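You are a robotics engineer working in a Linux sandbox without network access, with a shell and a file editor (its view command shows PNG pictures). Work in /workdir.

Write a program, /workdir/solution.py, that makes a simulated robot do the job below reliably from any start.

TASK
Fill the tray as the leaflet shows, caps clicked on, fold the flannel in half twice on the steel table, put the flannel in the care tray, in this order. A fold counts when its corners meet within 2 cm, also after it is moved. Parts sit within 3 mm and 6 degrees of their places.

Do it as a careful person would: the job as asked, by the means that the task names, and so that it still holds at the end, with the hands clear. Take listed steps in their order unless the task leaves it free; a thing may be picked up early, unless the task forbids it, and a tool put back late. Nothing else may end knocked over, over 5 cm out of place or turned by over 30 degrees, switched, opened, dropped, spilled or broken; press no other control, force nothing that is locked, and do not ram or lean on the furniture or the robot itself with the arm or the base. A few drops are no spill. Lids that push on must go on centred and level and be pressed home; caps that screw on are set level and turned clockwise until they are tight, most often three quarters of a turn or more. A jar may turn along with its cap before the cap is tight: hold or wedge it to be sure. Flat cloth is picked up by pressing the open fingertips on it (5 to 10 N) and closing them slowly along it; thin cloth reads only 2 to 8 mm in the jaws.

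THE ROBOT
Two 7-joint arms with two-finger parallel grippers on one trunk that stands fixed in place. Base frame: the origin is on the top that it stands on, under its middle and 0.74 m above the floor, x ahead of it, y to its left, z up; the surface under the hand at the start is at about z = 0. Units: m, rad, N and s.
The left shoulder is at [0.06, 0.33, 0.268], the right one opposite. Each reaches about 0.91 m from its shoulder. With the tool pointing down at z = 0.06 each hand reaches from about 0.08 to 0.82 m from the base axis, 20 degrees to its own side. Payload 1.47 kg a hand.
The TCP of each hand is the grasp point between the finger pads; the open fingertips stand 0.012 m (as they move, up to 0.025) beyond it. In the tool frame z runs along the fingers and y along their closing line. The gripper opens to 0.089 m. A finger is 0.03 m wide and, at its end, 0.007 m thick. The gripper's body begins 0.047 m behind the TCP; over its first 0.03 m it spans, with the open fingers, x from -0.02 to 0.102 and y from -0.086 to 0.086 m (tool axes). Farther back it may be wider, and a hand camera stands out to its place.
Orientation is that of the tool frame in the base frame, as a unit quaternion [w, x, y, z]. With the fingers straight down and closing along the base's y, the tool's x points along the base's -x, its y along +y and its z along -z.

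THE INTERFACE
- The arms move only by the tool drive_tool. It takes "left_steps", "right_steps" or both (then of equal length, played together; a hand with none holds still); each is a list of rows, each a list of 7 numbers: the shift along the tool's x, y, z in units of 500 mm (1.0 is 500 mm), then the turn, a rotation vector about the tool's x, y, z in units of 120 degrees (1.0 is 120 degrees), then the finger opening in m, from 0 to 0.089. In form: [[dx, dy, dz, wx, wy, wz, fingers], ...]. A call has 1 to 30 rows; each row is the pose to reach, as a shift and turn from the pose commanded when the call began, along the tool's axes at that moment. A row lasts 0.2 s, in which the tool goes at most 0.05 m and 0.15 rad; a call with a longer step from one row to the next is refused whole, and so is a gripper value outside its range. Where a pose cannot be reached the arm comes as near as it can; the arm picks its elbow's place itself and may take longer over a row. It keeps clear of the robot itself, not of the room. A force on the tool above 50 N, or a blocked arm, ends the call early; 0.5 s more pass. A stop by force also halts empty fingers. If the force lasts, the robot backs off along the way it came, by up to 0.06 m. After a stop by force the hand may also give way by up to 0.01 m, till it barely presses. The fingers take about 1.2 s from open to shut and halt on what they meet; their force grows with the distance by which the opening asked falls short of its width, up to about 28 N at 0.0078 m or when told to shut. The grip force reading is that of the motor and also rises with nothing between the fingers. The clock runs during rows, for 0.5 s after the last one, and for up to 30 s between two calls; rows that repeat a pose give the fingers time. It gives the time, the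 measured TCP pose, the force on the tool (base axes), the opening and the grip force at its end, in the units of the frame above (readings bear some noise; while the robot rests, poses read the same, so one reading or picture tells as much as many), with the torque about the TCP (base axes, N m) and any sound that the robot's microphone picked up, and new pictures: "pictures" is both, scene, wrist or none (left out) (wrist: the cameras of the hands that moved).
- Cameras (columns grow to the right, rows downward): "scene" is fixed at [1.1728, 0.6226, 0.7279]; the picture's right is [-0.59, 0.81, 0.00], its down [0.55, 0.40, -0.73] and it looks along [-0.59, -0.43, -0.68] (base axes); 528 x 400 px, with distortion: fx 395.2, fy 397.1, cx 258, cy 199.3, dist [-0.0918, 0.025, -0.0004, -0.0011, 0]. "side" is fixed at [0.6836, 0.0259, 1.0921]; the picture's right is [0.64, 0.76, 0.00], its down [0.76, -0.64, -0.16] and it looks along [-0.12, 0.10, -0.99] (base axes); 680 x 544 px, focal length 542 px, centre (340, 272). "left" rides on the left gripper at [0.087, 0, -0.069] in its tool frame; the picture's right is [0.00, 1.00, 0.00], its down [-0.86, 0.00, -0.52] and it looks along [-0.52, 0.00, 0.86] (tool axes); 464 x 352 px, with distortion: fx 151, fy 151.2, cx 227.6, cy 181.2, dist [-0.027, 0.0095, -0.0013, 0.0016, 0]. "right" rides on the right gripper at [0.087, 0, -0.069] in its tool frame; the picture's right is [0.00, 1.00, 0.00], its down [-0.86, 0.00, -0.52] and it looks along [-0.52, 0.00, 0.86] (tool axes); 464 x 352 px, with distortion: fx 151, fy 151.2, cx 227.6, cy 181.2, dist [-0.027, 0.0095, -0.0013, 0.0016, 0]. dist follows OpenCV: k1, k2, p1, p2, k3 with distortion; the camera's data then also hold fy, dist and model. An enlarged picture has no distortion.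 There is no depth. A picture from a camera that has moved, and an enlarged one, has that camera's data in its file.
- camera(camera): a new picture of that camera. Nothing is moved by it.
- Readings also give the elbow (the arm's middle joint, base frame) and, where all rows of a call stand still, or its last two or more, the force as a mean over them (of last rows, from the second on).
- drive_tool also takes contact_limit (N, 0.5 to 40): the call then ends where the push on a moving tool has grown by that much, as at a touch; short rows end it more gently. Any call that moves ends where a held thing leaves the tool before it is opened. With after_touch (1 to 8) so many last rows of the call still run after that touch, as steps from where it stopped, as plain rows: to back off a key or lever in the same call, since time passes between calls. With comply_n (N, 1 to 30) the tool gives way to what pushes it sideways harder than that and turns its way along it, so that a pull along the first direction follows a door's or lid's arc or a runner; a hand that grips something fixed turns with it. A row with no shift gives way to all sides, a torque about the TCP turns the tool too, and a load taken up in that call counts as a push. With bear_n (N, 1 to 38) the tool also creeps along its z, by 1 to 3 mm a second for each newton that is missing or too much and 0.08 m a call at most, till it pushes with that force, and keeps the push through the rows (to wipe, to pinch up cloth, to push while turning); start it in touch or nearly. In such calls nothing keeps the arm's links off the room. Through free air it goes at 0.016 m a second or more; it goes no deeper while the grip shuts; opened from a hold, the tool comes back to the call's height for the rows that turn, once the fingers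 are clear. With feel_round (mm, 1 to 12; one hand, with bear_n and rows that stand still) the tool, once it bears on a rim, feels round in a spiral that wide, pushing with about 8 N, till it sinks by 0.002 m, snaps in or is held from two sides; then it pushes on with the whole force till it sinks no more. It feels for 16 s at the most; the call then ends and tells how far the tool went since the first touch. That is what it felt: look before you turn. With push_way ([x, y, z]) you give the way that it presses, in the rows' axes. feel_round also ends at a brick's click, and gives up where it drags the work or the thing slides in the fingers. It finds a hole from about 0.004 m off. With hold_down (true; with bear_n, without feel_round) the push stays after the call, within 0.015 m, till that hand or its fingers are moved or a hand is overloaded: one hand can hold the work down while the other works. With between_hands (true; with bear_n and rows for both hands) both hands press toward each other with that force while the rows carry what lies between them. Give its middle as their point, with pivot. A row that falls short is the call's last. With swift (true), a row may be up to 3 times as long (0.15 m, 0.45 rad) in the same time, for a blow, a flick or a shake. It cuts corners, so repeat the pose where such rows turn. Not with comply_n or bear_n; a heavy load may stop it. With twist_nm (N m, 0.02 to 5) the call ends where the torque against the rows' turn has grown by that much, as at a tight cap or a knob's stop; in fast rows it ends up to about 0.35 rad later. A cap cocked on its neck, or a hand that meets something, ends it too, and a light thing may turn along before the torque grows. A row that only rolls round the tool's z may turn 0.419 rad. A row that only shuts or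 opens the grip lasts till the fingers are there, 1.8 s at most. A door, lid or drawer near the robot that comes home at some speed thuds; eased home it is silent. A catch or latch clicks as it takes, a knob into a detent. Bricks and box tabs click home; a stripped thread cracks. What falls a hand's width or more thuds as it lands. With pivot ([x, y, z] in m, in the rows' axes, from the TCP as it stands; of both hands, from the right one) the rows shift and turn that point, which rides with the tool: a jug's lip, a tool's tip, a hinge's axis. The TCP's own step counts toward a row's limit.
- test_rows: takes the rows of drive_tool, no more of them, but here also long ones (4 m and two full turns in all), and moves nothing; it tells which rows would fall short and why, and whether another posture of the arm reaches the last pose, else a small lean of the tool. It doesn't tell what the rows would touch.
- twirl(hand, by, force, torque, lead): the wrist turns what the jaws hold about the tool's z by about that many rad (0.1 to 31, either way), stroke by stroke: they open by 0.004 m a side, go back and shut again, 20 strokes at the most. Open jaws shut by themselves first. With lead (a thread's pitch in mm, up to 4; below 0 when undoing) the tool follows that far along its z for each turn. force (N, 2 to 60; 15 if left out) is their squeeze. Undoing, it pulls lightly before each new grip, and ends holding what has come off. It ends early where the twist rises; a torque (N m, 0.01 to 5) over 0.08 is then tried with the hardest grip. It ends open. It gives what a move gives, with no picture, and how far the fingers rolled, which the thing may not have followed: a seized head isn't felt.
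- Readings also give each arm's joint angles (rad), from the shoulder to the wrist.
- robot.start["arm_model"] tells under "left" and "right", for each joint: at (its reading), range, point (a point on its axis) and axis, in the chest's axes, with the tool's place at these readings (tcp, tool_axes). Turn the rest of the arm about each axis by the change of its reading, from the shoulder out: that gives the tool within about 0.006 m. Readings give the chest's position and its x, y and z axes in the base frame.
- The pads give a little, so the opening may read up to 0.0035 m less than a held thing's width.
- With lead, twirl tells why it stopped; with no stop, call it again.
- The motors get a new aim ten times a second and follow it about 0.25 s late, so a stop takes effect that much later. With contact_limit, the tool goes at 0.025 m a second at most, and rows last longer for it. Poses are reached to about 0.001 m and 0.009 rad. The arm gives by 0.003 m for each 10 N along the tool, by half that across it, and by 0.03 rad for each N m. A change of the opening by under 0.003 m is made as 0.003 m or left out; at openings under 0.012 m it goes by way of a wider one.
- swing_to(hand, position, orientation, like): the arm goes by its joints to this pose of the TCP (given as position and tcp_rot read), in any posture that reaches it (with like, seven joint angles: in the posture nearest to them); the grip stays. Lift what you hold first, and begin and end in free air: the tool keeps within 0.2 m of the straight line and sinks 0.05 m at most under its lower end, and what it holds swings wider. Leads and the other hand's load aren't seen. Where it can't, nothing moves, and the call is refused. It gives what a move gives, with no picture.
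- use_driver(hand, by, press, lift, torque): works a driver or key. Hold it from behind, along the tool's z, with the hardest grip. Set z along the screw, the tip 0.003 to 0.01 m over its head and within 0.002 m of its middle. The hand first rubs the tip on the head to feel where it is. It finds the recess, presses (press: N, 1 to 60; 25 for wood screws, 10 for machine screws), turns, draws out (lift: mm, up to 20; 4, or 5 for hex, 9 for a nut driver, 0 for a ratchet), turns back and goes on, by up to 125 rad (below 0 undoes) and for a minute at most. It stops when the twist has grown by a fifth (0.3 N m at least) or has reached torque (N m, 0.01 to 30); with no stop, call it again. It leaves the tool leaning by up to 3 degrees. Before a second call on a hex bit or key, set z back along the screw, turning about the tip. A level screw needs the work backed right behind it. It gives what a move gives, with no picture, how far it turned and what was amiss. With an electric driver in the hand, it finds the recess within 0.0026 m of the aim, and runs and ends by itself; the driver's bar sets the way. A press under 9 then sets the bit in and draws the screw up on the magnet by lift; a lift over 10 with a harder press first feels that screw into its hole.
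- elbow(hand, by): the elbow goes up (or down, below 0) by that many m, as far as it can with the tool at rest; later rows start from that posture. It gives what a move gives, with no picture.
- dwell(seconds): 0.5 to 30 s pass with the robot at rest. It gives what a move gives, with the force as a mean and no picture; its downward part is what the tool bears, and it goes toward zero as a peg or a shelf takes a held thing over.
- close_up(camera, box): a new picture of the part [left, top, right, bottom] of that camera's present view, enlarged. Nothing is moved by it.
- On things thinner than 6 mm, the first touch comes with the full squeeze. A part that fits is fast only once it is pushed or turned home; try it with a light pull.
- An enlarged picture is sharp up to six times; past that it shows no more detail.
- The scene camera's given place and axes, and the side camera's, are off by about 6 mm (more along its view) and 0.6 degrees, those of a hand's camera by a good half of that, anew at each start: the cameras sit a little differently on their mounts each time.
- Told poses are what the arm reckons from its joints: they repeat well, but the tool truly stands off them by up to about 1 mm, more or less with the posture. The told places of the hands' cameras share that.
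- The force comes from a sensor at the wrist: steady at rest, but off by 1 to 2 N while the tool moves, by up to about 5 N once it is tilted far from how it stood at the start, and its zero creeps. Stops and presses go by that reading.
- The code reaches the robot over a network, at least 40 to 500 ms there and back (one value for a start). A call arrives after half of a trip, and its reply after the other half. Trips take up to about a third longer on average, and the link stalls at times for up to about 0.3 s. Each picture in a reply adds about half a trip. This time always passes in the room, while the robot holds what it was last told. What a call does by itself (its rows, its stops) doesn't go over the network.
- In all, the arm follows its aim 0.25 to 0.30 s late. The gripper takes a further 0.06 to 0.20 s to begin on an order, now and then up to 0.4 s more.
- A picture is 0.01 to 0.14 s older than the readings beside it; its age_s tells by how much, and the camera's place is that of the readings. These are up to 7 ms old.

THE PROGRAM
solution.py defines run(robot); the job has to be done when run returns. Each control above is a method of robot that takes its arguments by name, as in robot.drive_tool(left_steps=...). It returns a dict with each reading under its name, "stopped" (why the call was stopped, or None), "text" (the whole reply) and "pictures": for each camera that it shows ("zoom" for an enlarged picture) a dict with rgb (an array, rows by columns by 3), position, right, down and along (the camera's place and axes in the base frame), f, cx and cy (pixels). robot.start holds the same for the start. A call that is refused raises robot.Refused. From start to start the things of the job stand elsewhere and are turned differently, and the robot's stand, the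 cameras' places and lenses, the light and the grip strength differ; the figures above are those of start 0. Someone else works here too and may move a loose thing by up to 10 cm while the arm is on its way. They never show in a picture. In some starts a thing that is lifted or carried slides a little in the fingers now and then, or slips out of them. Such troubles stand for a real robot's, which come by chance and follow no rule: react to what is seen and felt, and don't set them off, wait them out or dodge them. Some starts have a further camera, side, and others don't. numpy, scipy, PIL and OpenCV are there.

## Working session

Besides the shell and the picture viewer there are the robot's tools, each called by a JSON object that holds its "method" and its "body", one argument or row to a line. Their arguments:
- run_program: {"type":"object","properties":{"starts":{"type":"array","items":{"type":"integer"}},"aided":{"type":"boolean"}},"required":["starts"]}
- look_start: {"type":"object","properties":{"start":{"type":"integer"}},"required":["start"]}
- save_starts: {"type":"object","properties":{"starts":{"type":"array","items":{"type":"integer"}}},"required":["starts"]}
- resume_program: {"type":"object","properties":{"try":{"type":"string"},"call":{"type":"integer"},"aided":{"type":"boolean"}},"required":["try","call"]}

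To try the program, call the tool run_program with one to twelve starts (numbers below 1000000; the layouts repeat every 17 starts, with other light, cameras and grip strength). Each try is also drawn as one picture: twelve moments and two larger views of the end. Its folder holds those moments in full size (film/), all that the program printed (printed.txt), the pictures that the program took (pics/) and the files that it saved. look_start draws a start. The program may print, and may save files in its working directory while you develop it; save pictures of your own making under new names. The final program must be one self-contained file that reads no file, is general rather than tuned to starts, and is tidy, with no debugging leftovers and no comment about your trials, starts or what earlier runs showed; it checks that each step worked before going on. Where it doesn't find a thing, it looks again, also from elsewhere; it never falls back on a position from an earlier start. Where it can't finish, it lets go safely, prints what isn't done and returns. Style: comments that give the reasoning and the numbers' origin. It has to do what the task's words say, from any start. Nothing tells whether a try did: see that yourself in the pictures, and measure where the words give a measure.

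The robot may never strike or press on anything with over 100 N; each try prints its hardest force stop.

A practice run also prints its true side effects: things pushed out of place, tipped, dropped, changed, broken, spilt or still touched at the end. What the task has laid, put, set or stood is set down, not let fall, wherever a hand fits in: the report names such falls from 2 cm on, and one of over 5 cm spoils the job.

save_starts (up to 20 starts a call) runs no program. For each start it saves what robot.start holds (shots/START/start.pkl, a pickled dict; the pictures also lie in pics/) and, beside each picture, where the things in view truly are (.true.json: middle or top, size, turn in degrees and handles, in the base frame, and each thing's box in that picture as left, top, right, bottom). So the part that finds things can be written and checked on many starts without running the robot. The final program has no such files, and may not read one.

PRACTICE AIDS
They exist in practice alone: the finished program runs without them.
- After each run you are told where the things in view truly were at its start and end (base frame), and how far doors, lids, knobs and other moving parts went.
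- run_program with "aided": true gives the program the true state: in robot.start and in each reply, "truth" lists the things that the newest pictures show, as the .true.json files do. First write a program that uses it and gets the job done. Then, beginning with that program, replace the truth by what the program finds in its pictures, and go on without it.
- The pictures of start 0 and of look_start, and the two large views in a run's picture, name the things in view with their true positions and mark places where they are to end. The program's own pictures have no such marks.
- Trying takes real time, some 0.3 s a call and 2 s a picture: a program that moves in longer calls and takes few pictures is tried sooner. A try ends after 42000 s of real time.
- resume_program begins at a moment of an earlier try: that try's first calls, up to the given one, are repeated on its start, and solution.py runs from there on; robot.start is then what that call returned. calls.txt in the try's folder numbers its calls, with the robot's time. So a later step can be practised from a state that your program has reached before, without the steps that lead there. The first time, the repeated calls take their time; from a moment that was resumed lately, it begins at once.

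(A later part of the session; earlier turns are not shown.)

```bash
cd /workdir; ls; ls w; wc -l w/src/*; cat w/build.py
```

```text
pics
runs
shots
solution.py
start0
w
ac.py
ac2.py
arm.py
b6.sh
build.py
cam.py
ce.py
cl0.py
cl1.py
col.py
cv.py
d11.py
dat.py
dev.py
dry.py
dryx.py
e1.py
e2.py
e3.py
e4.py
e5.py
e6.py
ed.py
f2.py
fake.py
fk.sh
fl.sh
h1.py
h2.py
h3.py
hb.py
heaps.py
hv.py
keys.py
lg.sh
lib0.py
m1.png
m2.png
mkkeys.py
mont.py
mt.py
plan.py
post.py
post2.py
ring.py
seq.py
so.py
sq.sh
sqv.py
src
src_018
src_019
src_023
src_024
src_025
st.py
stv.py
sub.py
t1.py
t10.py
t11.py
t2.py
t3.py
t4.py
t5.py
t6.py
t7.py
t8.py
t9.py
tr.py
tv.py
v1.py
vs.py
x0.py
x1.py
x2.py
x3.py
x4.py
x5.py
x6.py
x7.py
xk.py
   139 w/src/a_head.py
   142 w/src/b_arms.py
   209 w/src/c_view.py
   202 w/src/d_things.py
   146 w/src/d_tscene.py
    94 w/src/e_pilot.py
   165 w/src/e_scout.py
   388 w/src/f_tray.py
   120 w/src/g_shape.py
   481 w/src/h_flannel.py
    28 w/src/z_run.py
  2114 total
import sys,glob
src=''.join(open(f).read() for f in sorted(glob.glob('/workdir/w/src/*.py')))
for d in sys.argv[1:]: src+='\n\n'+open(f'/workdir/w/{d}.py').read()
open('/workdir/solution.py','w').write(src); compile(src,'s','exec'); print(len(src.splitlines()),'lines')
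```

```bash
cd /workdir; cat w/src/h_flannel.py
```

```text
# ---------------------------------------------------------------- the flannel

SITE_Y = 0.205  # from the table's edge to the middle of the spread flannel, which is short of the mast
HOVER_Z = 0.14
HANG_Z = 0.37  # here the flannel hangs free by two corners
SPAN = 0.115  # half the hands' distance at which its edge is still slack
LOOSE = 0.016  # the opening at which the fingers begin to let go
# Spreading: (way beyond the site, height).  The hem lands first and the rest is drawn out after it.
DRAW = ((0.195, HANG_Z), (0.165, 0.32), (-0.07, 0.08), (-0.13, 0.04))
# Folding: (way still to go, height).  The fingers hold it 0.1 m from the fold, and stay within that.
ARC = ((0.12, 0.115), (0.087, 0.115), (0.025, 0.072))
# Laying the folded flannel down: (way still to go, height).  It hangs 0.14 m below the TCP and must clear the bottles.
DRAPE = ((0.115, 0.27), (0.12, 0.16), (0.112, 0.118), (0.045, 0.074))
STACK_Z = 0.022  # the top of the four layers


def level(xy, z, yaw, opening=0.0):
    """A pose with the fingers straight down."""
    return np.array([*xy, z, yaw, 0, 0, opening])


@dataclass
class Pinch:
    """How a hand takes cloth, or lets it go.

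    One fingertip stays on the spot.  The other sweeps inward as the fingers shut, or back as they
    open, and the hand leans to keep that one lower by drop.  With no inward, both move alike.
    """
    spot: np.ndarray
    yaw: float
    opening: float
    inward: np.ndarray = field(default_factory=lambda: np.zeros(2))
    drop: float = 0.0
    least: float = 0.0  # the opening at which the spot lies midway between the fingertips

    def pose(self, z, opening=None):
        """The pose with the spot at this height."""
        opening = self.opening if opening is None else opening
        side = np.round(across(way(self.yaw)) @ self.inward)
        # Leaning by more than 22 degrees, the gripper's body would come down on the table.
        roll = side * np.arcsin(np.clip(self.drop / (opening + 0.007), -0.375, 0.375))
        spot = tool_axes(self.yaw, 0, roll) @ [0, side * (self.least - opening) / 2, tip_length(opening)]
        return np.r_[at_height(self.spot, z) - spot, self.yaw, 0, roll, opening]

    def low(self):
        """The pose with the fingertips about to touch."""
        return self.pose(self.drop + 0.006)

    def holding(self, z):
        return np.r_[self.pose(z, self.least)[:6], 0]


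class Folder:
    """Spreads the flannel out, folds it twice and lays it in the tray."""

    def __init__(self, arms, eyes, scene, pilot, scout):
        self.arms, self.eyes, self.scene, self.pilot, self.scout = arms, eyes, scene, pilot, scout
        self.xy = None  # where the flannel is expected
        self.yaw = None  # the heading along which it lies: from the open end to the second fold
        self.released = None  # where the fingers last let it go, which is on its top layer
        self.covered = None  # the lower corners' place, as seen before the second fold covered it
        self.tried = []  # pairs of tips that did not lead to a spread flannel
        self.taken = {}  # by hand, the pinch by which it holds the flannel

    def fold_and_stow(self):
        """Look, and take the step that fits; whatever is not a neat fold of our own is spread out anew."""
        steps = (self.first_fold, self.second_fold, self.stow)
        self.yaw = self.scene.table.yaw
        done = lifts = setbacks = 0
        for _ in range(30):
            try:
                shape = self.look(min(done, 2))
                if done == 3 and self.is_stowed(shape):
                    return
                ready = next((folds for folds in range(min(done, 2), -1, -1) if self.is_ready(shape, folds)), None)
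                doubled = shape.area < 0.6 * SIDE ** 2
                if ready is not None and steps[ready](shape):
                    done, lifts = ready + 1, 0
                elif doubled and (done or lifts == 4 or shape.is_folded(2, self.yaw)):
                    # Two hands would take all the layers at once, and lay them down as they are.
                    self.peel(shape, setbacks)
                    done = lifts = 0
                else:
                    done, lifts = 0, lifts + 1 if doubled else 0
                    self.spread(shape)
                setbacks = 0
            except Trouble as trouble:
                print(f"Setback with the flannel: {trouble}")
                self.put_back()
                setbacks += 1
                if setbacks > 5:
                    raise
        raise Trouble("the flannel does not come out neatly")

    def is_ready(self, shape, folds):
        """Whether it has so many neat folds and lies on the table, about as it was laid."""
        yaw = self.scene.table.yaw
        corners = shape.corners(yaw)
        return (shape.is_folded(folds, yaw) and not self.scene.ground(shape.middle)
                and abs(nearest_turn(heading(corners[1] - corners[0]) - yaw, 0)) < rad(25)
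                and (folds < 2 or shape.mismatch(yaw, STACK_Z, self.covered) < MEET))

    def is_stowed(self, shape):
        return (np.all(np.abs(self.scene.tray.to_own(shape.points) - [0, BAY_Y]) < BAY_HALF + 0.008)
                and shape.is_folded(2, self.yaw) and shape.mismatch(self.yaw, FLOOR_Z + STACK_Z) < MEET)

    def outline(self, xy, z, reach):
        """The flannel round a place, as the left camera sees it from where it is."""
        view = self.eyes.close(at_height(xy, z), reach)
        cloth, light = view.cloth(self.scene.tray_tone), view.hsv[2]
        if self.scene.ground(xy):
            # In deep shade, the bay's walls lose the green that sets them off from the flannel.
            cloth = cloth * (light > 0.42 * np.average(light, weights=cloth + 1e-9))
        return Shape(view, cloth, xy, z)

    def look(self, folds):
        """The whole flannel from above, with the right hand out of the way."""
        self.pilot.travel("right", ASIDE["right"])
        for _ in range(4):
            if self.xy is None:
                self.scene.find_cloth(self.scout.find_tray())
                if not self.scene.heap.n:
                    continue
                self.xy = (self.scene.heap.mins + self.scene.heap.maxes) / 2
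            xy, self.xy = self.xy, None
            self.pilot.travel("left", self.scout.station(xy, 0.22 if folds == 2 else 0.31, rad(15), WIDE))
            shape = self.outline(xy, 0.004 + 0.005 * folds, 0.17 if folds == 2 else 0.25)
            # Even in a heap, it covers over an eighth of its area.
            if shape.area > SIDE ** 2 / 8 or not shape.whole:
                self.xy = shape.middle
            if shape.area > SIDE ** 2 / 8 and (shape.whole or np.linalg.norm(shape.middle - xy) < 0.015):
                return shape
        raise Trouble("it is not to be seen whole")

    def corner(self, expected, outward, aside):
        """A corner as seen from close by; outward and aside are the ways out over its two edges."""
        x, y = np.array([outward, aside]) @ (self.outline(expected, 0.008, 0.075).points - expected).T
        end, side = 0.0, 0.0
        for near in (0.015, 0.005):
            # The sheen on a crease cuts slits into the outline, so each row counts by its outermost point.
            ends = np.array([x[np.abs(side - y - row) < STRIDE].max(initial=-1) for row in np.arange(near, 0.055, STRIDE)])
            ends = ends[np.abs(ends - end) < 0.045]
            # A corner that is held above it may hide much of the end, and only ever looks farther out.
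            end = np.percentile(ends, 20) if len(ends) else end
            sides = y[(np.abs(x - end + 0.018) < 0.01) & (np.abs(y) < 0.03)]
            if min(len(ends), len(sides)) < 4:
                raise Trouble("its corner is not where it was")
            side = np.median(sides)
        return expected + end * outward + side * aside

    def gap(self, paths):
        """The least room that the hands have at these poses, to each other and to the things; -1 if out of reach."""
        gaps = []
        if len(paths) == 2:
            # The left hand waits over its pinch while the right one comes.
            left, right = (np.r_[paths[hand][0][:2], 0.125, paths[hand][0][3:]] for hand in HANDS)
            gaps += [self.pilot.apart({"left": left, "right": right + share * (ASIDE["right"] - right)}) for share in (0.1, 0.25, 0.5)]
        for poses in zip(*paths.values()):
            poses = dict(zip(paths, poses))
            for hand, pose in poses.items():
                axes = tool_axes(*pose[3:6])
                if abs(pose[3] - azimuth(hand, pose)) > WRIST_TURN or not reachable(hand, pose[:3], axes, 0.35 if pose[5] == 0 else 0.15):
                    return -1
                gaps.append(self.scene.room(pose[:3] + hand_points(pose[6]) @ axes.T, self.scene.others(), False))
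            gaps.append(self.pilot.apart({**ASIDE, **poses}))
        return min(gaps)

    def hover(self, pinches, paths):
        """Bring the hands over their pinches; paths are what is to follow."""
        if "left" not in pinches:
            self.pilot.travel("left", ASIDE["left"], HOVER_Z)
        for hand, pinch in pinches.items():
            self.pilot.travel(hand, pinch.pose(0.1), HOVER_Z, [pinch.low(), *paths[hand]])

    def take(self, pinches, paths, force, least):
        """Press the open fingertips on the cloth, shut them slowly and go to the first pose of the paths."""
        arms = self.arms
        arms.move({hand: [pinch.pose(0.055)] for hand, pinch in pinches.items()})
        arms.move({hand: [pinch.low()] for hand, pinch in pinches.items()}, step=0.005, contact_limit=5)
        arms.move({hand: [np.full(7, KEEP)] * 5 for hand in pinches}, bear_n=force)
        heights = {hand: arms.position(hand)[2] - pinch.pose(0)[2] for hand, pinch in pinches.items()}
        self.taken = pinches
        # Shut faster than 4 mm a row, the fingertips slide over the cloth.
        openings = np.r_[np.arange(max(pinch.opening for pinch in pinches.values()), 0, -0.004)[1:], 0, 0]
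        for _ in range(3):
            try:
                arms.move({hand: [pinch.pose(heights[hand], opening) for opening in openings]
                           for hand, pinch in pinches.items()}, bear_n=force)
                break
            except Slip:
                # A crease that flattens between the pads passes for that; they are not shut yet.
                openings = openings[openings < max(map(arms.width, pinches)) + 1e-6]
        # The four layers read 0.016.
        if max(map(arms.width, pinches)) > 0.03:
            self.taken = {}
            raise Trouble("the fingers met something hard")
        arms.move({hand: path[:1] for hand, path in paths.items()}, 0.025)
        if min(map(arms.width, pinches)) < least:
            raise Trouble("the fingers did not get it")

    def lay(self, pinches, z, stroke=True):
        """Open one finger only, so that the end in the fingers falls out flat after it."""
        self.taken, self.released = {}, pinches["left"].spot
        self.arms.fingers(list(pinches), LOOSE)
        self.arms.move({hand: [pinch.pose(z, opening) for opening in np.r_[np.linspace(LOOSE, pinch.opening, 8)[1:], pinch.opening]]
                        for hand, pinch in pinches.items()})
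        if stroke:
            self.stroke(pinches, z)
        self.rise(pinches)

    def stroke(self, pinches, z):
        """Let the second finger follow the first, just over the cloth; that tips over an end which has curled back."""
        shifts = np.r_[np.arange(0.008, 0.041, 0.008), 0.04]
        # Close to the robot's foot, the stroke may fall short.
        with suppress(Trouble):
            self.arms.move({hand: [replace(pinch, spot=pinch.spot - shift * pinch.inward).pose(z, pinch.opening - shift)
                                   for shift in shifts] for hand, pinch in pinches.items()})

    def rise(self, hands):
        self.arms.move({hand: [[KEEP, KEEP, max(self.arms.position(hand)[2], 0.11), *[KEEP] * 4]] for hand in hands}, 0.025)

    def put_back(self):
        """After a setback, let down what is still held, and leave the hands open and clear."""
        arms = self.arms
        holding = {hand: pinch for hand, pinch in self.taken.items() if arms.width(hand) > 0.001}
        self.taken = {}
        for hand in set(HANDS) - set(holding):
            arms.fingers([hand], max(arms.opening[hand], 0.05))
            self.pilot.travel(hand, ASIDE[hand]) if holding else self.rise([hand])
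        if len(holding) == 1:
            (hand, pinch), = holding.items()
            # From high up it is laid out at the site, where it cannot slide off the table.
            if arms.position(hand)[2] > 0.13:
                return self.draw([hand], 0.0)
            arms.move({hand: [level(pinch.spot, KEEP, pinch.yaw)]}, 0.025)
        if holding:
            arms.move({hand: [level([KEEP, KEEP], 0.055, KEEP)] for hand in holding}, 0.025, contact_limit=8)
            arms.fingers(list(holding), 0.05)
            self.rise(holding)

    # ---- spreading

    def site(self):
        """Where to spread it: 2.5 cm short of the tray, and no farther out than the right hand reaches well."""
        table = self.scene.table
        nearest = table.to_own(self.scene.tray.to_base(SQUARE * TRAY_HALF))[:, 0].min()
        return Frame(table.to_base([min(nearest - SIDE / 2 - 0.025, 0.24), SITE_Y]), table.yaw)

    def hanging(self, hand, span, beyond, z):
        """The pose in which a hand holds its corner of the edge that is laid nearest to the table's edge."""
        site, side = self.site(), 1 if hand == "left" else -1
        return level(site.to_base([side * span, beyond]), z, site.yaw - rad(90 + 45 * side))

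    def plan_lift(self, tips, opening=0.06):
        """Pinches for these tips (place and inward heading, by hand) and paths that hang the flannel up, or None."""
        ends = {hand: self.hanging(hand, SPAN * (len(tips) - 1), 0.15, HANG_Z) for hand in tips}
        middle = np.mean([xy for xy, _ in tips.values()], 0)
        turn = 0.0
        if len(tips) == 2:
            # Turned farther than this, the arms would cross.
            turn = nearest_turn(self.scene.table.yaw - heading(tips["left"][0] - tips["right"][0]), rad(-45))
            if not rad(-140) < turn < rad(50):
                return None
        # Shut along the line that halves a corner, the fingers get the very corner.
        for skew, inset in ((0, 0.015), (20, 0.015), (-20, 0.015), (40, 0.015), (-40, 0.015), (0, 0.035)):
            pinches, paths = {}, {}
            for hand, (xy, inward) in tips.items():
                side, end = 1 if hand == "left" else -1, ends[hand]
                yaw = nearest_turn(inward + side * rad(90 + skew), end[3] - turn, np.pi * len(tips))
                pinches[hand] = pinch = Pinch(xy + inset * way(inward), yaw, opening)
                # The hands go round each other, not past each other.
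                spoke, goal = pinch.spot - middle, np.mean([pose[:2] for pose in ends.values()], 0)
                paths[hand] = [level(middle + share * (goal - middle) + way(heading(spoke) + share * turn)
                                     * np.interp(share, [0, 0.6], [np.linalg.norm(spoke), SPAN * (len(tips) - 1)]),
                                     z, yaw + share * (end[3] - yaw))
                               for share, z in ((0, 0.09), (0, 0.2), (0.25, 0.29), (0.5, 0.34), (0.75, HANG_Z))] + [end]
            # A wall of the tray must not stand between the fingers.
            swept = [pinch.spot + np.outer(span(opening / 2, 0.002), across(way(pinch.yaw))) for pinch in pinches.values()]
            if (self.scene.tray.distance(at_height(swept, 0.02)).min() > 0.005
                    and self.gap({hand: [pinches[hand].low(), *paths[hand]] for hand in tips}) > 0):
                return pinches, paths
        return None

    def choose_tips(self, shape):
        """The tips that are likeliest the two ends of one edge; now and then one tip, which shakes up what lies double."""
        options = [(likeness - 1.5, {hand: index}) for index, likeness in shape.tips.items() for hand in HANDS]
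        for first, second in permutations(shape.tips, 2):
            if np.linalg.norm(shape.points[first] - shape.points[second]) > 0.16:
                likeness = shape.tips[first] + shape.tips[second] + shape.edge_likeness(first, second)
                # Taken from the far side, the flannel is turned over, and its corners may be left twisted.
                options += [(likeness, {"right": first, "left": second}), (likeness - 0.2, {"right": second, "left": first})]

        def merit(option):
            places = shape.points[list(option[1].values())]
            return option[0] - sum(len(old) == len(places) and np.abs(old - places).max() < 0.04 for old in self.tried)

        for _, choice in sorted(options, key=merit, reverse=True):
            tips = {hand: (shape.points[index], shape.inward(index)) for hand, index in choice.items()}
            if self.plan_lift(tips):
                self.tried.append(shape.points[list(choice.values())])
                return tips
        raise Trouble("there is no room to take it")

    def from_above(self, xy, inward):
        """A tip as seen from straight above, where its unknown height does not shift it."""
        self.pilot.travel("left", self.scout.station(xy, 0.17, rad(15), WIDE))
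        shape = self.outline(xy, 0.004, 0.11)
        near = [(likeness - np.linalg.norm(shape.points[index] - xy) / 0.05, index) for index, likeness in shape.tips.items()]
        merit, index = best(near + [(0, None)])
        return (shape.points[index], shape.inward(index)) if merit > 0 else (xy, inward)

    def spread(self, shape):
        """Hang it up by two corners, and draw it out over the table."""
        tips = self.choose_tips(shape)
        plan = self.plan_lift({hand: self.from_above(*tip) for hand, tip in tips.items()}) or self.plan_lift(tips)
        self.draw_out(*plan, 7)
        # If it has not opened, the same edge would only bring the same again.
        self.tried = [self.site().to_base(SQUARE[:2] * SIDE / 2)]

    def peel(self, shape, misses):
        """Hang it up by a narrow pinch in its top layer alone, a little wider after each miss; it then falls open."""
        near = shape.middle if self.released is None else self.released
        for index in sorted(shape.tips, key=lambda index: np.linalg.norm(shape.points[index] - near)):
            inward = shape.inward(index)
            for hand in HANDS:
                plan = self.plan_lift({hand: (shape.points[index] + 0.045 * way(inward), inward)}, 0.04 + 0.005 * misses)
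                if plan:
                    self.tried = []
                    return self.draw_out(*plan, 6 + misses)
        raise Trouble("there is no room to take it")

    def draw_out(self, pinches, paths, force):
        arms, span = self.arms, 0.0
        self.hover(pinches, {hand: path + [self.hanging(hand, SPAN, *DRAW[-1])] for hand, path in paths.items()})
        self.take(pinches, paths, force, 0.0012)
        arms.move({hand: path[1:] for hand, path in paths.items()}, 0.035)
        if len(pinches) == 2:
            arms.move({hand: [self.hanging(hand, SPAN + 0.02, 0.15, HANG_Z)] for hand in pinches}, 0.005, contact_limit=2)
            span = np.linalg.norm(arms.position("left") - arms.position("right")) / 2 - 0.003
        self.draw(list(pinches), span)

    def draw(self, hands, span):
        """Lay down what hangs from these hands."""
        self.xy = self.site().xy
        self.arms.move({hand: [self.hanging(hand, span, *point) for point in DRAW] for hand in hands}, 0.035)
        self.taken, self.released = {}, self.arms.position(hands[0])[:2]
        self.arms.fingers(hands, 0.05)
        self.rise(hands)

    # ---- folding

    def arc(self, pinch, landing, z, higher=0.0):
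        """The path that carries what a pinch takes over to where it is let go."""
        ahead = unit(landing.spot - pinch.spot)
        return [level(pinch.spot + 0.03 * ahead, 0.055, pinch.yaw),
                *(level(landing.spot - back * ahead, height + higher, pinch.yaw) for back, height in ARC), landing.holding(z)]

    def first_fold(self, shape):
        """Each hand takes a far corner to the corner at the table's edge; tells whether there was room for that."""
        corners = shape.corners(self.scene.table.yaw)
        # The second fold will push the inner layer out by pi times its thickness, 23 mm.
        # Laid slack and a little askew, it stands out by less, and alike at both its ends.
        askew = {hand: shift * unit(corners[0] - corners[1]) for hand, shift in zip(HANDS, (0.017, -0.004))}
        for turn, inset in grid([np.pi, 0], [0.04, 0.055]):
            pinches, landings = {}, {}
            for hand, order in (("left", [2, 1, 3, 0]), ("right", [3, 0, 2, 1])):
                start, end, other_start, other_end = corners[order]
                ahead, inward = unit(end - start), unit(other_start - start)
                # The right hand may have to take it farther from the corner, to clear the mast.
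                within = inset if hand == "right" else 0.04
                spot = start + within * inward + 0.046 * ahead
                yaw = nearest_turn(heading(across(ahead)), heading(inward) + turn * (hand == "left"), np.pi)
                pinches[hand] = Pinch(spot, nearest_turn(yaw, azimuth(hand, spot)), 0.05, ahead)
                # The lower half is drawn along by some 3 mm.
                landings[hand] = Pinch(end + within * unit(other_end - end) - (0.052 if hand == "left" else 0.042) * ahead + askew[hand],
                                       pinches[hand].yaw, 0.075, -ahead, least=LOOSE)
            paths = {hand: self.arc(pinches[hand], landings[hand], 0.017) for hand in HANDS}
            if self.gap({hand: [pinches[hand].low(), *paths[hand], landings[hand].pose(0.017)] for hand in HANDS}) > -0.001:
                break
        else:
            return False
        self.hover(pinches, paths)
        self.take(pinches, paths, 7, 0.002)
        self.arms.move({hand: path[1:] for hand, path in paths.items()}, 0.025)
        self.lay(landings, 0.017)
        self.xy = [0.375, 0.375, 0.125, 0.125] @ corners
        return True

    def second_fold(self, shape):
        """The left hand takes both layers at the end by the tray to the other end; tells whether there was room."""
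        corners = shape.corners(self.scene.table.yaw)
        ahead = unit(corners[0] + corners[3] - corners[1] - corners[2])
        aside = across(ahead)
        yaw = nearest_turn(heading(aside), azimuth("left", shape.middle))
        # The open end needs room from the right arm's foot, so it must not come to lie far behind the mast.
        pull = np.clip(0.035 - self.scene.table.to_own(corners[0])[0], 0, 0.05)

        def plan(start, end, higher):
            # The outer fingertip runs on the table and scoops up both layers.
            pinch = Pinch(start + 0.055 * ahead - 0.07 * aside, yaw, 0.068, ahead, 0.0075)
            # The inner layer's end falls out 55 mm beyond the fingers, and the outer one's 48 mm.
            landing = Pinch(end - 0.053 * ahead - 0.069 * aside, yaw, 0.075, -ahead, least=LOOSE)
            path = self.arc(pinch, landing, 0.029, higher)
            if pull > 0.01:
                # Lifted straight up, the strip slides toward the hand.
                path[0] = level(pinch.spot, 0.065 + 1.5 * pull, yaw)
            return pinch, landing, path

        # The stiff fold draws the lower half along, by 10 to 30 mm.
        start, end, higher = corners[1], corners[0] + (0.017 - 1.4 * pull) * ahead, 0.003
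        pinch, landing, path = plan(start, end, higher)
        if self.gap({"left": [pinch.low(), *path, landing.pose(0.029)]}) < -0.003:
            return False
        self.hover({"left": pinch}, {"left": path})
        start = self.corner(start, -ahead, aside)
        pinch, landing, path = plan(start, end, higher)
        self.take({"left": pinch}, {"left": path}, 10, 0.004)
        self.arms.move({"left": path[1:2]}, 0.025)
        # About 6 mm of that are still to come at the top of the arc.
        end = self.corner(end - 0.006 * ahead, ahead, aside) + 0.006 * ahead
        self.arms.move({"left": plan(start, end, higher)[2][1:]}, 0.025)
        for _ in range(3):
            aim, end = end, self.corner(end, ahead, aside)
            # Pulled on at this height, the whole stack would slide.  A higher arc rolls the fold on instead.
            lack = (end - aim) @ ahead
            higher += lack / 2
            _, landing, path = plan(start, end, higher)
            self.arms.move({"left": path[2 if lack > 0.005 else -1:]}, 0.025 if lack > 0.005 else 0.01)
            if lack <= 0.005:
                break
        self.covered = self.corner(end, ahead, aside)
        self.lay({"left": landing}, 0.029)
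        self.xy = end - 0.075 * (ahead + aside)
        return True

    # ---- into the tray

    def plan_stow(self, corner, outward):
        """The pinch at the open end of the folded flannel, the path into the bay and the landing there."""
        tray, aside = self.scene.tray, across(outward)
        # Held this near the middle of that end, it hangs almost straight.
        spot = corner - 0.046 * outward - 0.06 * aside
        # The outer fingertip runs on the table, below the four layers, and scoops their ends up together.
        pinch = Pinch(spot, nearest_turn(heading(aside), azimuth("left", spot)), 0.062, -outward, 0.012)
        z, options = FLOOR_Z + 0.014, []
        for quarter in range(4):
            drawn = way(tray.yaw + quarter * np.pi / 2)
            # Along the row of sockets it is laid 8 mm farther from them, for the camera's sake.
            end = tray.to_base([0, BAY_Y + 0.008 * (quarter % 2 == 0)]) + 0.025 * drawn + 0.013 * across(drawn)
            landing = Pinch(end, nearest_turn(heading(across(drawn)), azimuth("left", end)), 0.064, -drawn, 0.008, LOOSE)
            path = [level(spot - back * outward, height, pinch.yaw) for back, height in ((0.025, 0.075), (0.07, 0.175), (0.1, DRAPE[0][1]))]
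            path += [level(end - back * drawn, height, landing.yaw) for back, height in DRAPE] + [landing.holding(z)]
            gap = self.gap({"left": [pinch.low(), *path, landing.pose(z)]})
            # Turned in the air, its free corners swing out and may fall over.
            options.append((min(gap, 0.004) - 0.001 * abs(landing.yaw - pinch.yaw), path, landing))
        merit, path, landing = best(options)
        return (pinch, path, landing) if merit > -0.007 else None

    def stow(self, shape):
        """Tells whether there was room for it."""
        scene = self.scene
        self.pilot.travel("left", self.scout.station(scene.tray.xy, 0.24))
        if not self.scout.follow_tray(self.eyes.close(at_height(scene.tray.xy, DECK_Z), 0.18)):
            self.scout.find_tray()
        corners = shape.corners(scene.table.yaw)
        outward = unit(corners[0] + corners[3] - corners[1] - corners[2])
        plan = self.plan_stow(corners[0], outward)
        if plan:
            self.hover({"left": plan[0]}, {"left": plan[1]})
            plan = self.plan_stow(self.corner(corners[0], outward, across(outward)), outward)
        if not plan:
            return False
        pinch, path, landing = plan
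        self.covered = None
        self.take({"left": pinch}, {"left": path}, 20, 0.008)
        self.arms.move({"left": path[1:]}, 0.025)
        self.lay({"left": landing}, FLOOR_Z + 0.014, False)
        self.xy, self.yaw = scene.tray.to_base([0, BAY_Y]), heading(landing.inward)
        return True
```

```bash
cd /workdir/w; cat tv.py; echo ----; cat f2.py; echo ----; cat dev.py | head -90; python3 tv.py 025 | head -40
```

```text
import re,glob,sys,numpy as np
np.set_printoptions(linewidth=200,precision=1,suppress=True)
R={}
for run in sys.argv[1:]:
  for f in sorted(glob.glob(f'/workdir/runs/{run}*/log.txt')):
    prev=None; var=None; st=f.split('start')[1][:3]; k=0
    for l in open(f).read().splitlines():
        if ' MOVE ' in l: var=l.split()[-1]; k+=1
        if ' take ' in l: tk=re.search(r"\((0\.\d+)",l).group(1)
        if ' lay ' in l: w=re.search(r"\((0\.\d+)",l); w=w and w.group(1)
        if ' RES ' in l and 'STACK' in l:
            s=np.array(eval(re.search(r'STACK (\[\[.*\]\])',l).group(1)))
            if var and prev is not None: R.setdefault(var,[]).append((st,k,prev,s,tk,w))
            prev=s; var=None
        elif ' RES ' in l and var: print('lost',st,var,k); prev=None
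for v in sorted(R):
    print(v)
    for st,k,p,s,tk,w in R[v]: print(' ',st,k,'out',p[:,0],'+',(s-p)[:,0],' side',p[:,1],'+',(s-p)[:,1],'z',s[:,2],tk[2:],w[2:])
    D=np.array([(s-p)[:,:2] for _,_,p,s,_,_ in R[v]]); print('  mean',D.mean(0).T.ravel(),'sd',D.std(0).T.ravel())
----
import re,glob,sys,numpy as np
for f in sorted(glob.glob(f'/workdir/runs/{sys.argv[1]}*/log.txt')):
    L=open(f).read().splitlines(); 
    for i,l in enumerate(L):
        if l.endswith('] second_fold'):
            out=[]; c=[]
            for m in L[i+1:i+16]:
                if ' corner ' in m: c.append(re.sub(r'.*-> ','',m).replace(' ','') if len(c)!=1 else re.sub(r'.* corner ','',m).replace(' ',''))
                if ' lay ' in m: t=eval(re.search(r"\((.*)\)",m).group(1))
                if ' RES ' in m:
                    s=np.array(eval(re.search(r'STACK (\[\[.*\]\])',m).group(1))); b=np.array(eval(m.split('base')[1]))
                    print(f.split('start')[1][:4],*c[1:],'w',t[0],'tcp',t[1][:2],'c2',b[:2],'c3-c2',s[2,:2],'tcp-c3',(t[1]-b)[:2]+s[2,:2]); break
----
import pickle,traceback,builtins
np.set_printoptions(precision=3,suppress=True,linewidth=250)
LOG=open('log.txt','w'); DATA=[]; TRUTH={}; ST={'n':0,'tag':[],'arms':None,'shots':0}
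def log(*a): LOG.write(f"[{ST['n']} {ST['arms'].now['t'] if ST['arms'] else 0:.0f}] "+' '.join(str(x) for x in a)+'\n'); LOG.flush()
def print(*a): log('PRINT',*a); builtins.print(*[str(x)[:150] for x in a])
NAME={('orange','bottle'):'antiseptic spray bottle',('blue','bottle'):'mouth drops bottle',('white','bottle'):'wound gel jar',('yellow','bottle'):'wound powder shaker',('red','bottle'):'swab tube'}
def tname(p): return NAME.get((p.colour,p.kind),str(p))
mm=lambda x:np.round(np.array(x)*1e3).astype(int).tolist()
_call=Arms.call
def call(self,control,**kw):
    ST['arms']=self; ST['n']+=1
    if self.now['t']>CAP: raise RuntimeError('time cap')
    try: r=_call(self,control,**kw)
    except Refusal as e: log('REFUSED',control,str(e)[:150]); raise
    for t in r.get('truth') or []:
        o=TRUTH.get(t['name'])
        if o and 'centre' in t and t['name'] not in('flannel',ST.get('cur')) and np.linalg.norm(np.array(t['centre'])-o['centre'])>.004: log('   MOVED',t['name'],o['centre'],t['centre'])
        TRUTH[t['name']]=t
    st=r.get('stopped')
    if (st and 'as much as was asked' not in st) or r.get('heard') or control=='swing_to' or 'feel_round' in kw: log('   ',ST['tag'][-1:],control,'feel'*('feel_round' in kw),st and st[:150],r.get('heard',''))
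    if 'short' in r.get('text',''): log('   SHORT',ST['tag'][-1:],[l[:200] for l in r['text'].splitlines() if 'short' in l][:1])
    return r
Arms.call=call
_view=Eyes.view
def view(self,picture):
    v=_view(self,picture)
    if picture['rgb'] is not self.arms.robot.start['pictures']['left']['rgb']:
        DATA.append(dict(n=ST['n'],tag='/'.join(ST['tag']),cur=ST.get('cur'),pic=dict(picture,rgb=cv2.imencode('.png',picture['rgb'])[1]),tool=v.tool,mount=self.mount,truth=dict(TRUTH)))
    return v
Eyes.view=view
def wrap(cls,name,after=None,before=None):
    f=getattr(cls,name)
    def g(s,*a,**k):
        ST['tag'].append(name)
        try:
            before and before(s,*a); o=f(s,*a,**k); after and after(s,o,*a); return o
        finally: ST['tag'].pop()
    setattr(cls,name,g)
def err(p):
    t=TRUTH.get(tname(p)); return mm(p.middle-t['centre']) if t else '?'
def cloth(scene):
    t=TRUTH.get('flannel')
    return (mm(scene.table.to_own(t['own_corners'])),t['lies_open'],t['top_z']) if t else ''
def shot(s,tag,C,r=.2):
    if not SHOTS: return
    c=s.arms.robot.start['pictures']['scene']; d=np.array(C)-c['position']; z=d@c['along']; x=np.array([d@c['right'],d@c['down']])/z*c['f']+[c['cx'],c['cy']]; h=min(r/z*c['f'],199)*np.array([1.32,1]); x=np.clip(x,h,np.array([528,400])-h)
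    p=s.arms.call('close_up',camera='scene',box=np.r_[x-h,x+h].astype(int).tolist())['pictures']['zoom']; cv2.imwrite(f"v_{ST['shots']:02d}_{tag}.png",p['rgb'][...,::-1]); ST['shots']+=1; log(' shot',tag,*cloth(s.scene))
SHOTS=True; CAP=860
def dump(s):
    sc=s.scene; fr=lambda f:(f.xy,f.yaw)
    pickle.dump(dict(table=fr(sc.table),tray=fr(sc.tray),leaflet=fr(sc.leaflet),mount=s.eyes.mount,xy=getattr(s,'xy',None),tried=getattr(s,'tried',[]),opening=s.arms.opening,placed=[str(p) for p in sc.placed],
        start={k:(v if k!='pictures' else {c:dict(p,rgb=np.zeros((1,1,3))+0*np.zeros(1) if 0 else p['rgb'].shape) for c,p in v.items()}) for k,v in s.arms.robot.start.items() if k not in('truth','text')},now={k:v for k,v in s.arms.now.items() if k not in('truth','text','pictures','arm_model')}),open(f"state_{ST['n']}.pkl",'wb'))
for n in('survey','calibrate','find_tray','search'): wrap(Scout,n)
for n in('pick','insert','set_down','nudge'): wrap(Filler,n,before=lambda s,*a,n=n:n in('set_down','nudge') and log(' ',n))
wrap(Scout,'sort_out',lambda s,o,*a:log('sort_out',{k:err(p) for k,p in s.scene.loose.items() if not p.upright or err(p)=='?' or np.abs(err(p)).max()>4},'missing',[str(p) for p in PARTS if str(p) not in s.scene.loose and str(p) not in map(str,s.scene.placed)]))
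wrap(Scout,'inspect',lambda s,o,p:log('  inspect',p,err(p),'->',o and (o.axis,err(o))))
wrap(Scout,'take_stock',lambda s,o:log('stock table',s.scene.table,'tray',mm(s.scene.tray.xy-TRUTH['care tray']['centre'][:2]) if TRUTH else '','mount',s.eyes.mount*1e3))
wrap(Filler,'bring',lambda s,o,p,*a:log('placed',p,err(s.scene.seat(p))),lambda s,p,*a:ST.update(cur=tname(p)))
wrap(Filler,'confirm',lambda s,o,p,*a:err(o)!='?' and np.abs(err(o)).max()>2 and log('  confirm',p,err(o)))
wrap(Filler,'check_hold',lambda s,o,*a:log('  hold',err(s.carried()),'tilt',np.degrees(np.arccos(s.carried().axis[2])).round(1)))
wrap(Filler,'is_home',lambda s,o,p,*a:o or log('  not home',p))
wrap(Filler,'press',lambda s,o,p:log('  press',o))
wrap(Folder,'look',lambda s,o,f:(log('look',f,o.whole,'sides',mm(o.sides(s.scene.table.yaw)),'at',mm(s.scene.table.to_own(o.corners(s.scene.table.yaw))),'blunt',mm(cdist(o.corners(s.scene.table.yaw),o.points).min(1)),'area %.2f'%(o.area/.09),'mis',f==2 and mm(o.mismatch(s.yaw if s.scene.ground(o.middle) else s.scene.table.yaw,STACK_Z+s.scene.ground(o.middle))),*([gaps(s)] if gaps(s) else ['truth',*cloth(s.scene)])),dump(s)),lambda s,f:dump(s))
wrap(Folder,'choose_tips',lambda s,o,sh:log(' tips',{h:(mm(s.scene.table.to_own(xy)),round(np.degrees(a-s.scene.table.yaw))) for h,(xy,a) in o.items()}))
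wrap(Folder,'from_above',lambda s,o,xy,a:log(' above',mm(s.scene.table.to_own(o[0])),round(np.degrees(o[1]-s.scene.table.yaw))))
wrap(Folder,'take',lambda s,o,p,*a:log(' take',ST['tag'][-2:-1],{h:(s.arms.width(h),mm(s.scene.table.to_own(s.arms.position(h))),s.arms.now[h+'_force'][2]) for h in p}))
def gaps(s):
    "corner offsets from the bottom corner, in the frame (outward, aside) of the stack or the table"
    t=TRUTH.get('flannel')
    if not t: return ''
    k=s.scene.table.to_own(t['own_corners'])
    if cdist(k[:,:2],k[:,:2]).max()<.08:
        o=unit(k[:,:2].mean(0)-s.scene.table.to_own(t['centre'])[:2]); o=way(nearest_turn(heading(o)-np.pi/4,0)); o=way(nearest_turn(s.scene.tray.yaw-s.scene.table.yaw if s.scene.ground(t['centre'][:2]) else 0,heading(o),np.pi/2))
        k=k[ST['order']][[2,1,0,3]] if 'order' in ST else k[np.argsort(k[:,2])]; d=k[1:]-k[0]
        return f"STACK {mm(np.c_[d[:,:2]@o,d[:,:2]@across(o),d[:,2]])} max {mm(cdist(k[:,:2],k[:,:2]).max())} base {mm(k[0])}"
    if 'order' in ST and t['lies_open']<.6: k=k[ST['order']]; return f"STRIP {mm(np.array([k[0]-k[3],k[1]-k[2]])*[-1,-1,1])} base {mm(k[2])}"
    return ''
def order(s):
    if 'flannel' in TRUTH: c=s.scene.table.to_own(TRUTH['flannel']['own_corners'])[:,:2]; ST['order']=np.roll(np.argmax((c-c.mean(0))@SQUARE.T,0),2)
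wrap(Folder,'lay',lambda s,o,ps,z,*a:(shot(s,'laid',[*np.mean([p.spot for p in ps.values()],0),0],.2 if len(ps)>1 else .15),log(' RES',ST['tag'][-2:-1],gaps(s))),
     lambda s,ps,z,*a:(log(' lay',{h:(s.arms.width(h),mm(s.scene.table.to_own(s.arms.position(h)))) for h in ps}),len(ps)==1 and shot(s,'over',s.arms.position('left')*[1,1,0],.15)))
wrap(Folder,'put_back',before=lambda s:(log(' put_back',list(s.taken),[s.arms.width(h) for h in HANDS]),shot(s,'setback',[*s.site().xy,.1],.3)))
wrap(Folder,'corner',lambda s,o,e,*a:log(' corner',mm(s.scene.table.to_own(e)),'->',mm(s.scene.table.to_own(o))))
wrap(Folder,'draw_out',lambda s,o,p,*a:shot(s,'drawn',[*s.site().xy,0],.28))
wrap(Folder,'first_fold',before=lambda s,*a:order(s))
for n in('spread','peel','first_fold','second_fold','stow'): wrap(Folder,n,before=lambda s,*a,n=n:log(n))
_run=run
def run(robot):
    for t in robot.start.get('truth') or []: TRUTH[t['name']]=t
    try: globals().get('setup',lambda r:0)(robot); _run(robot)
```

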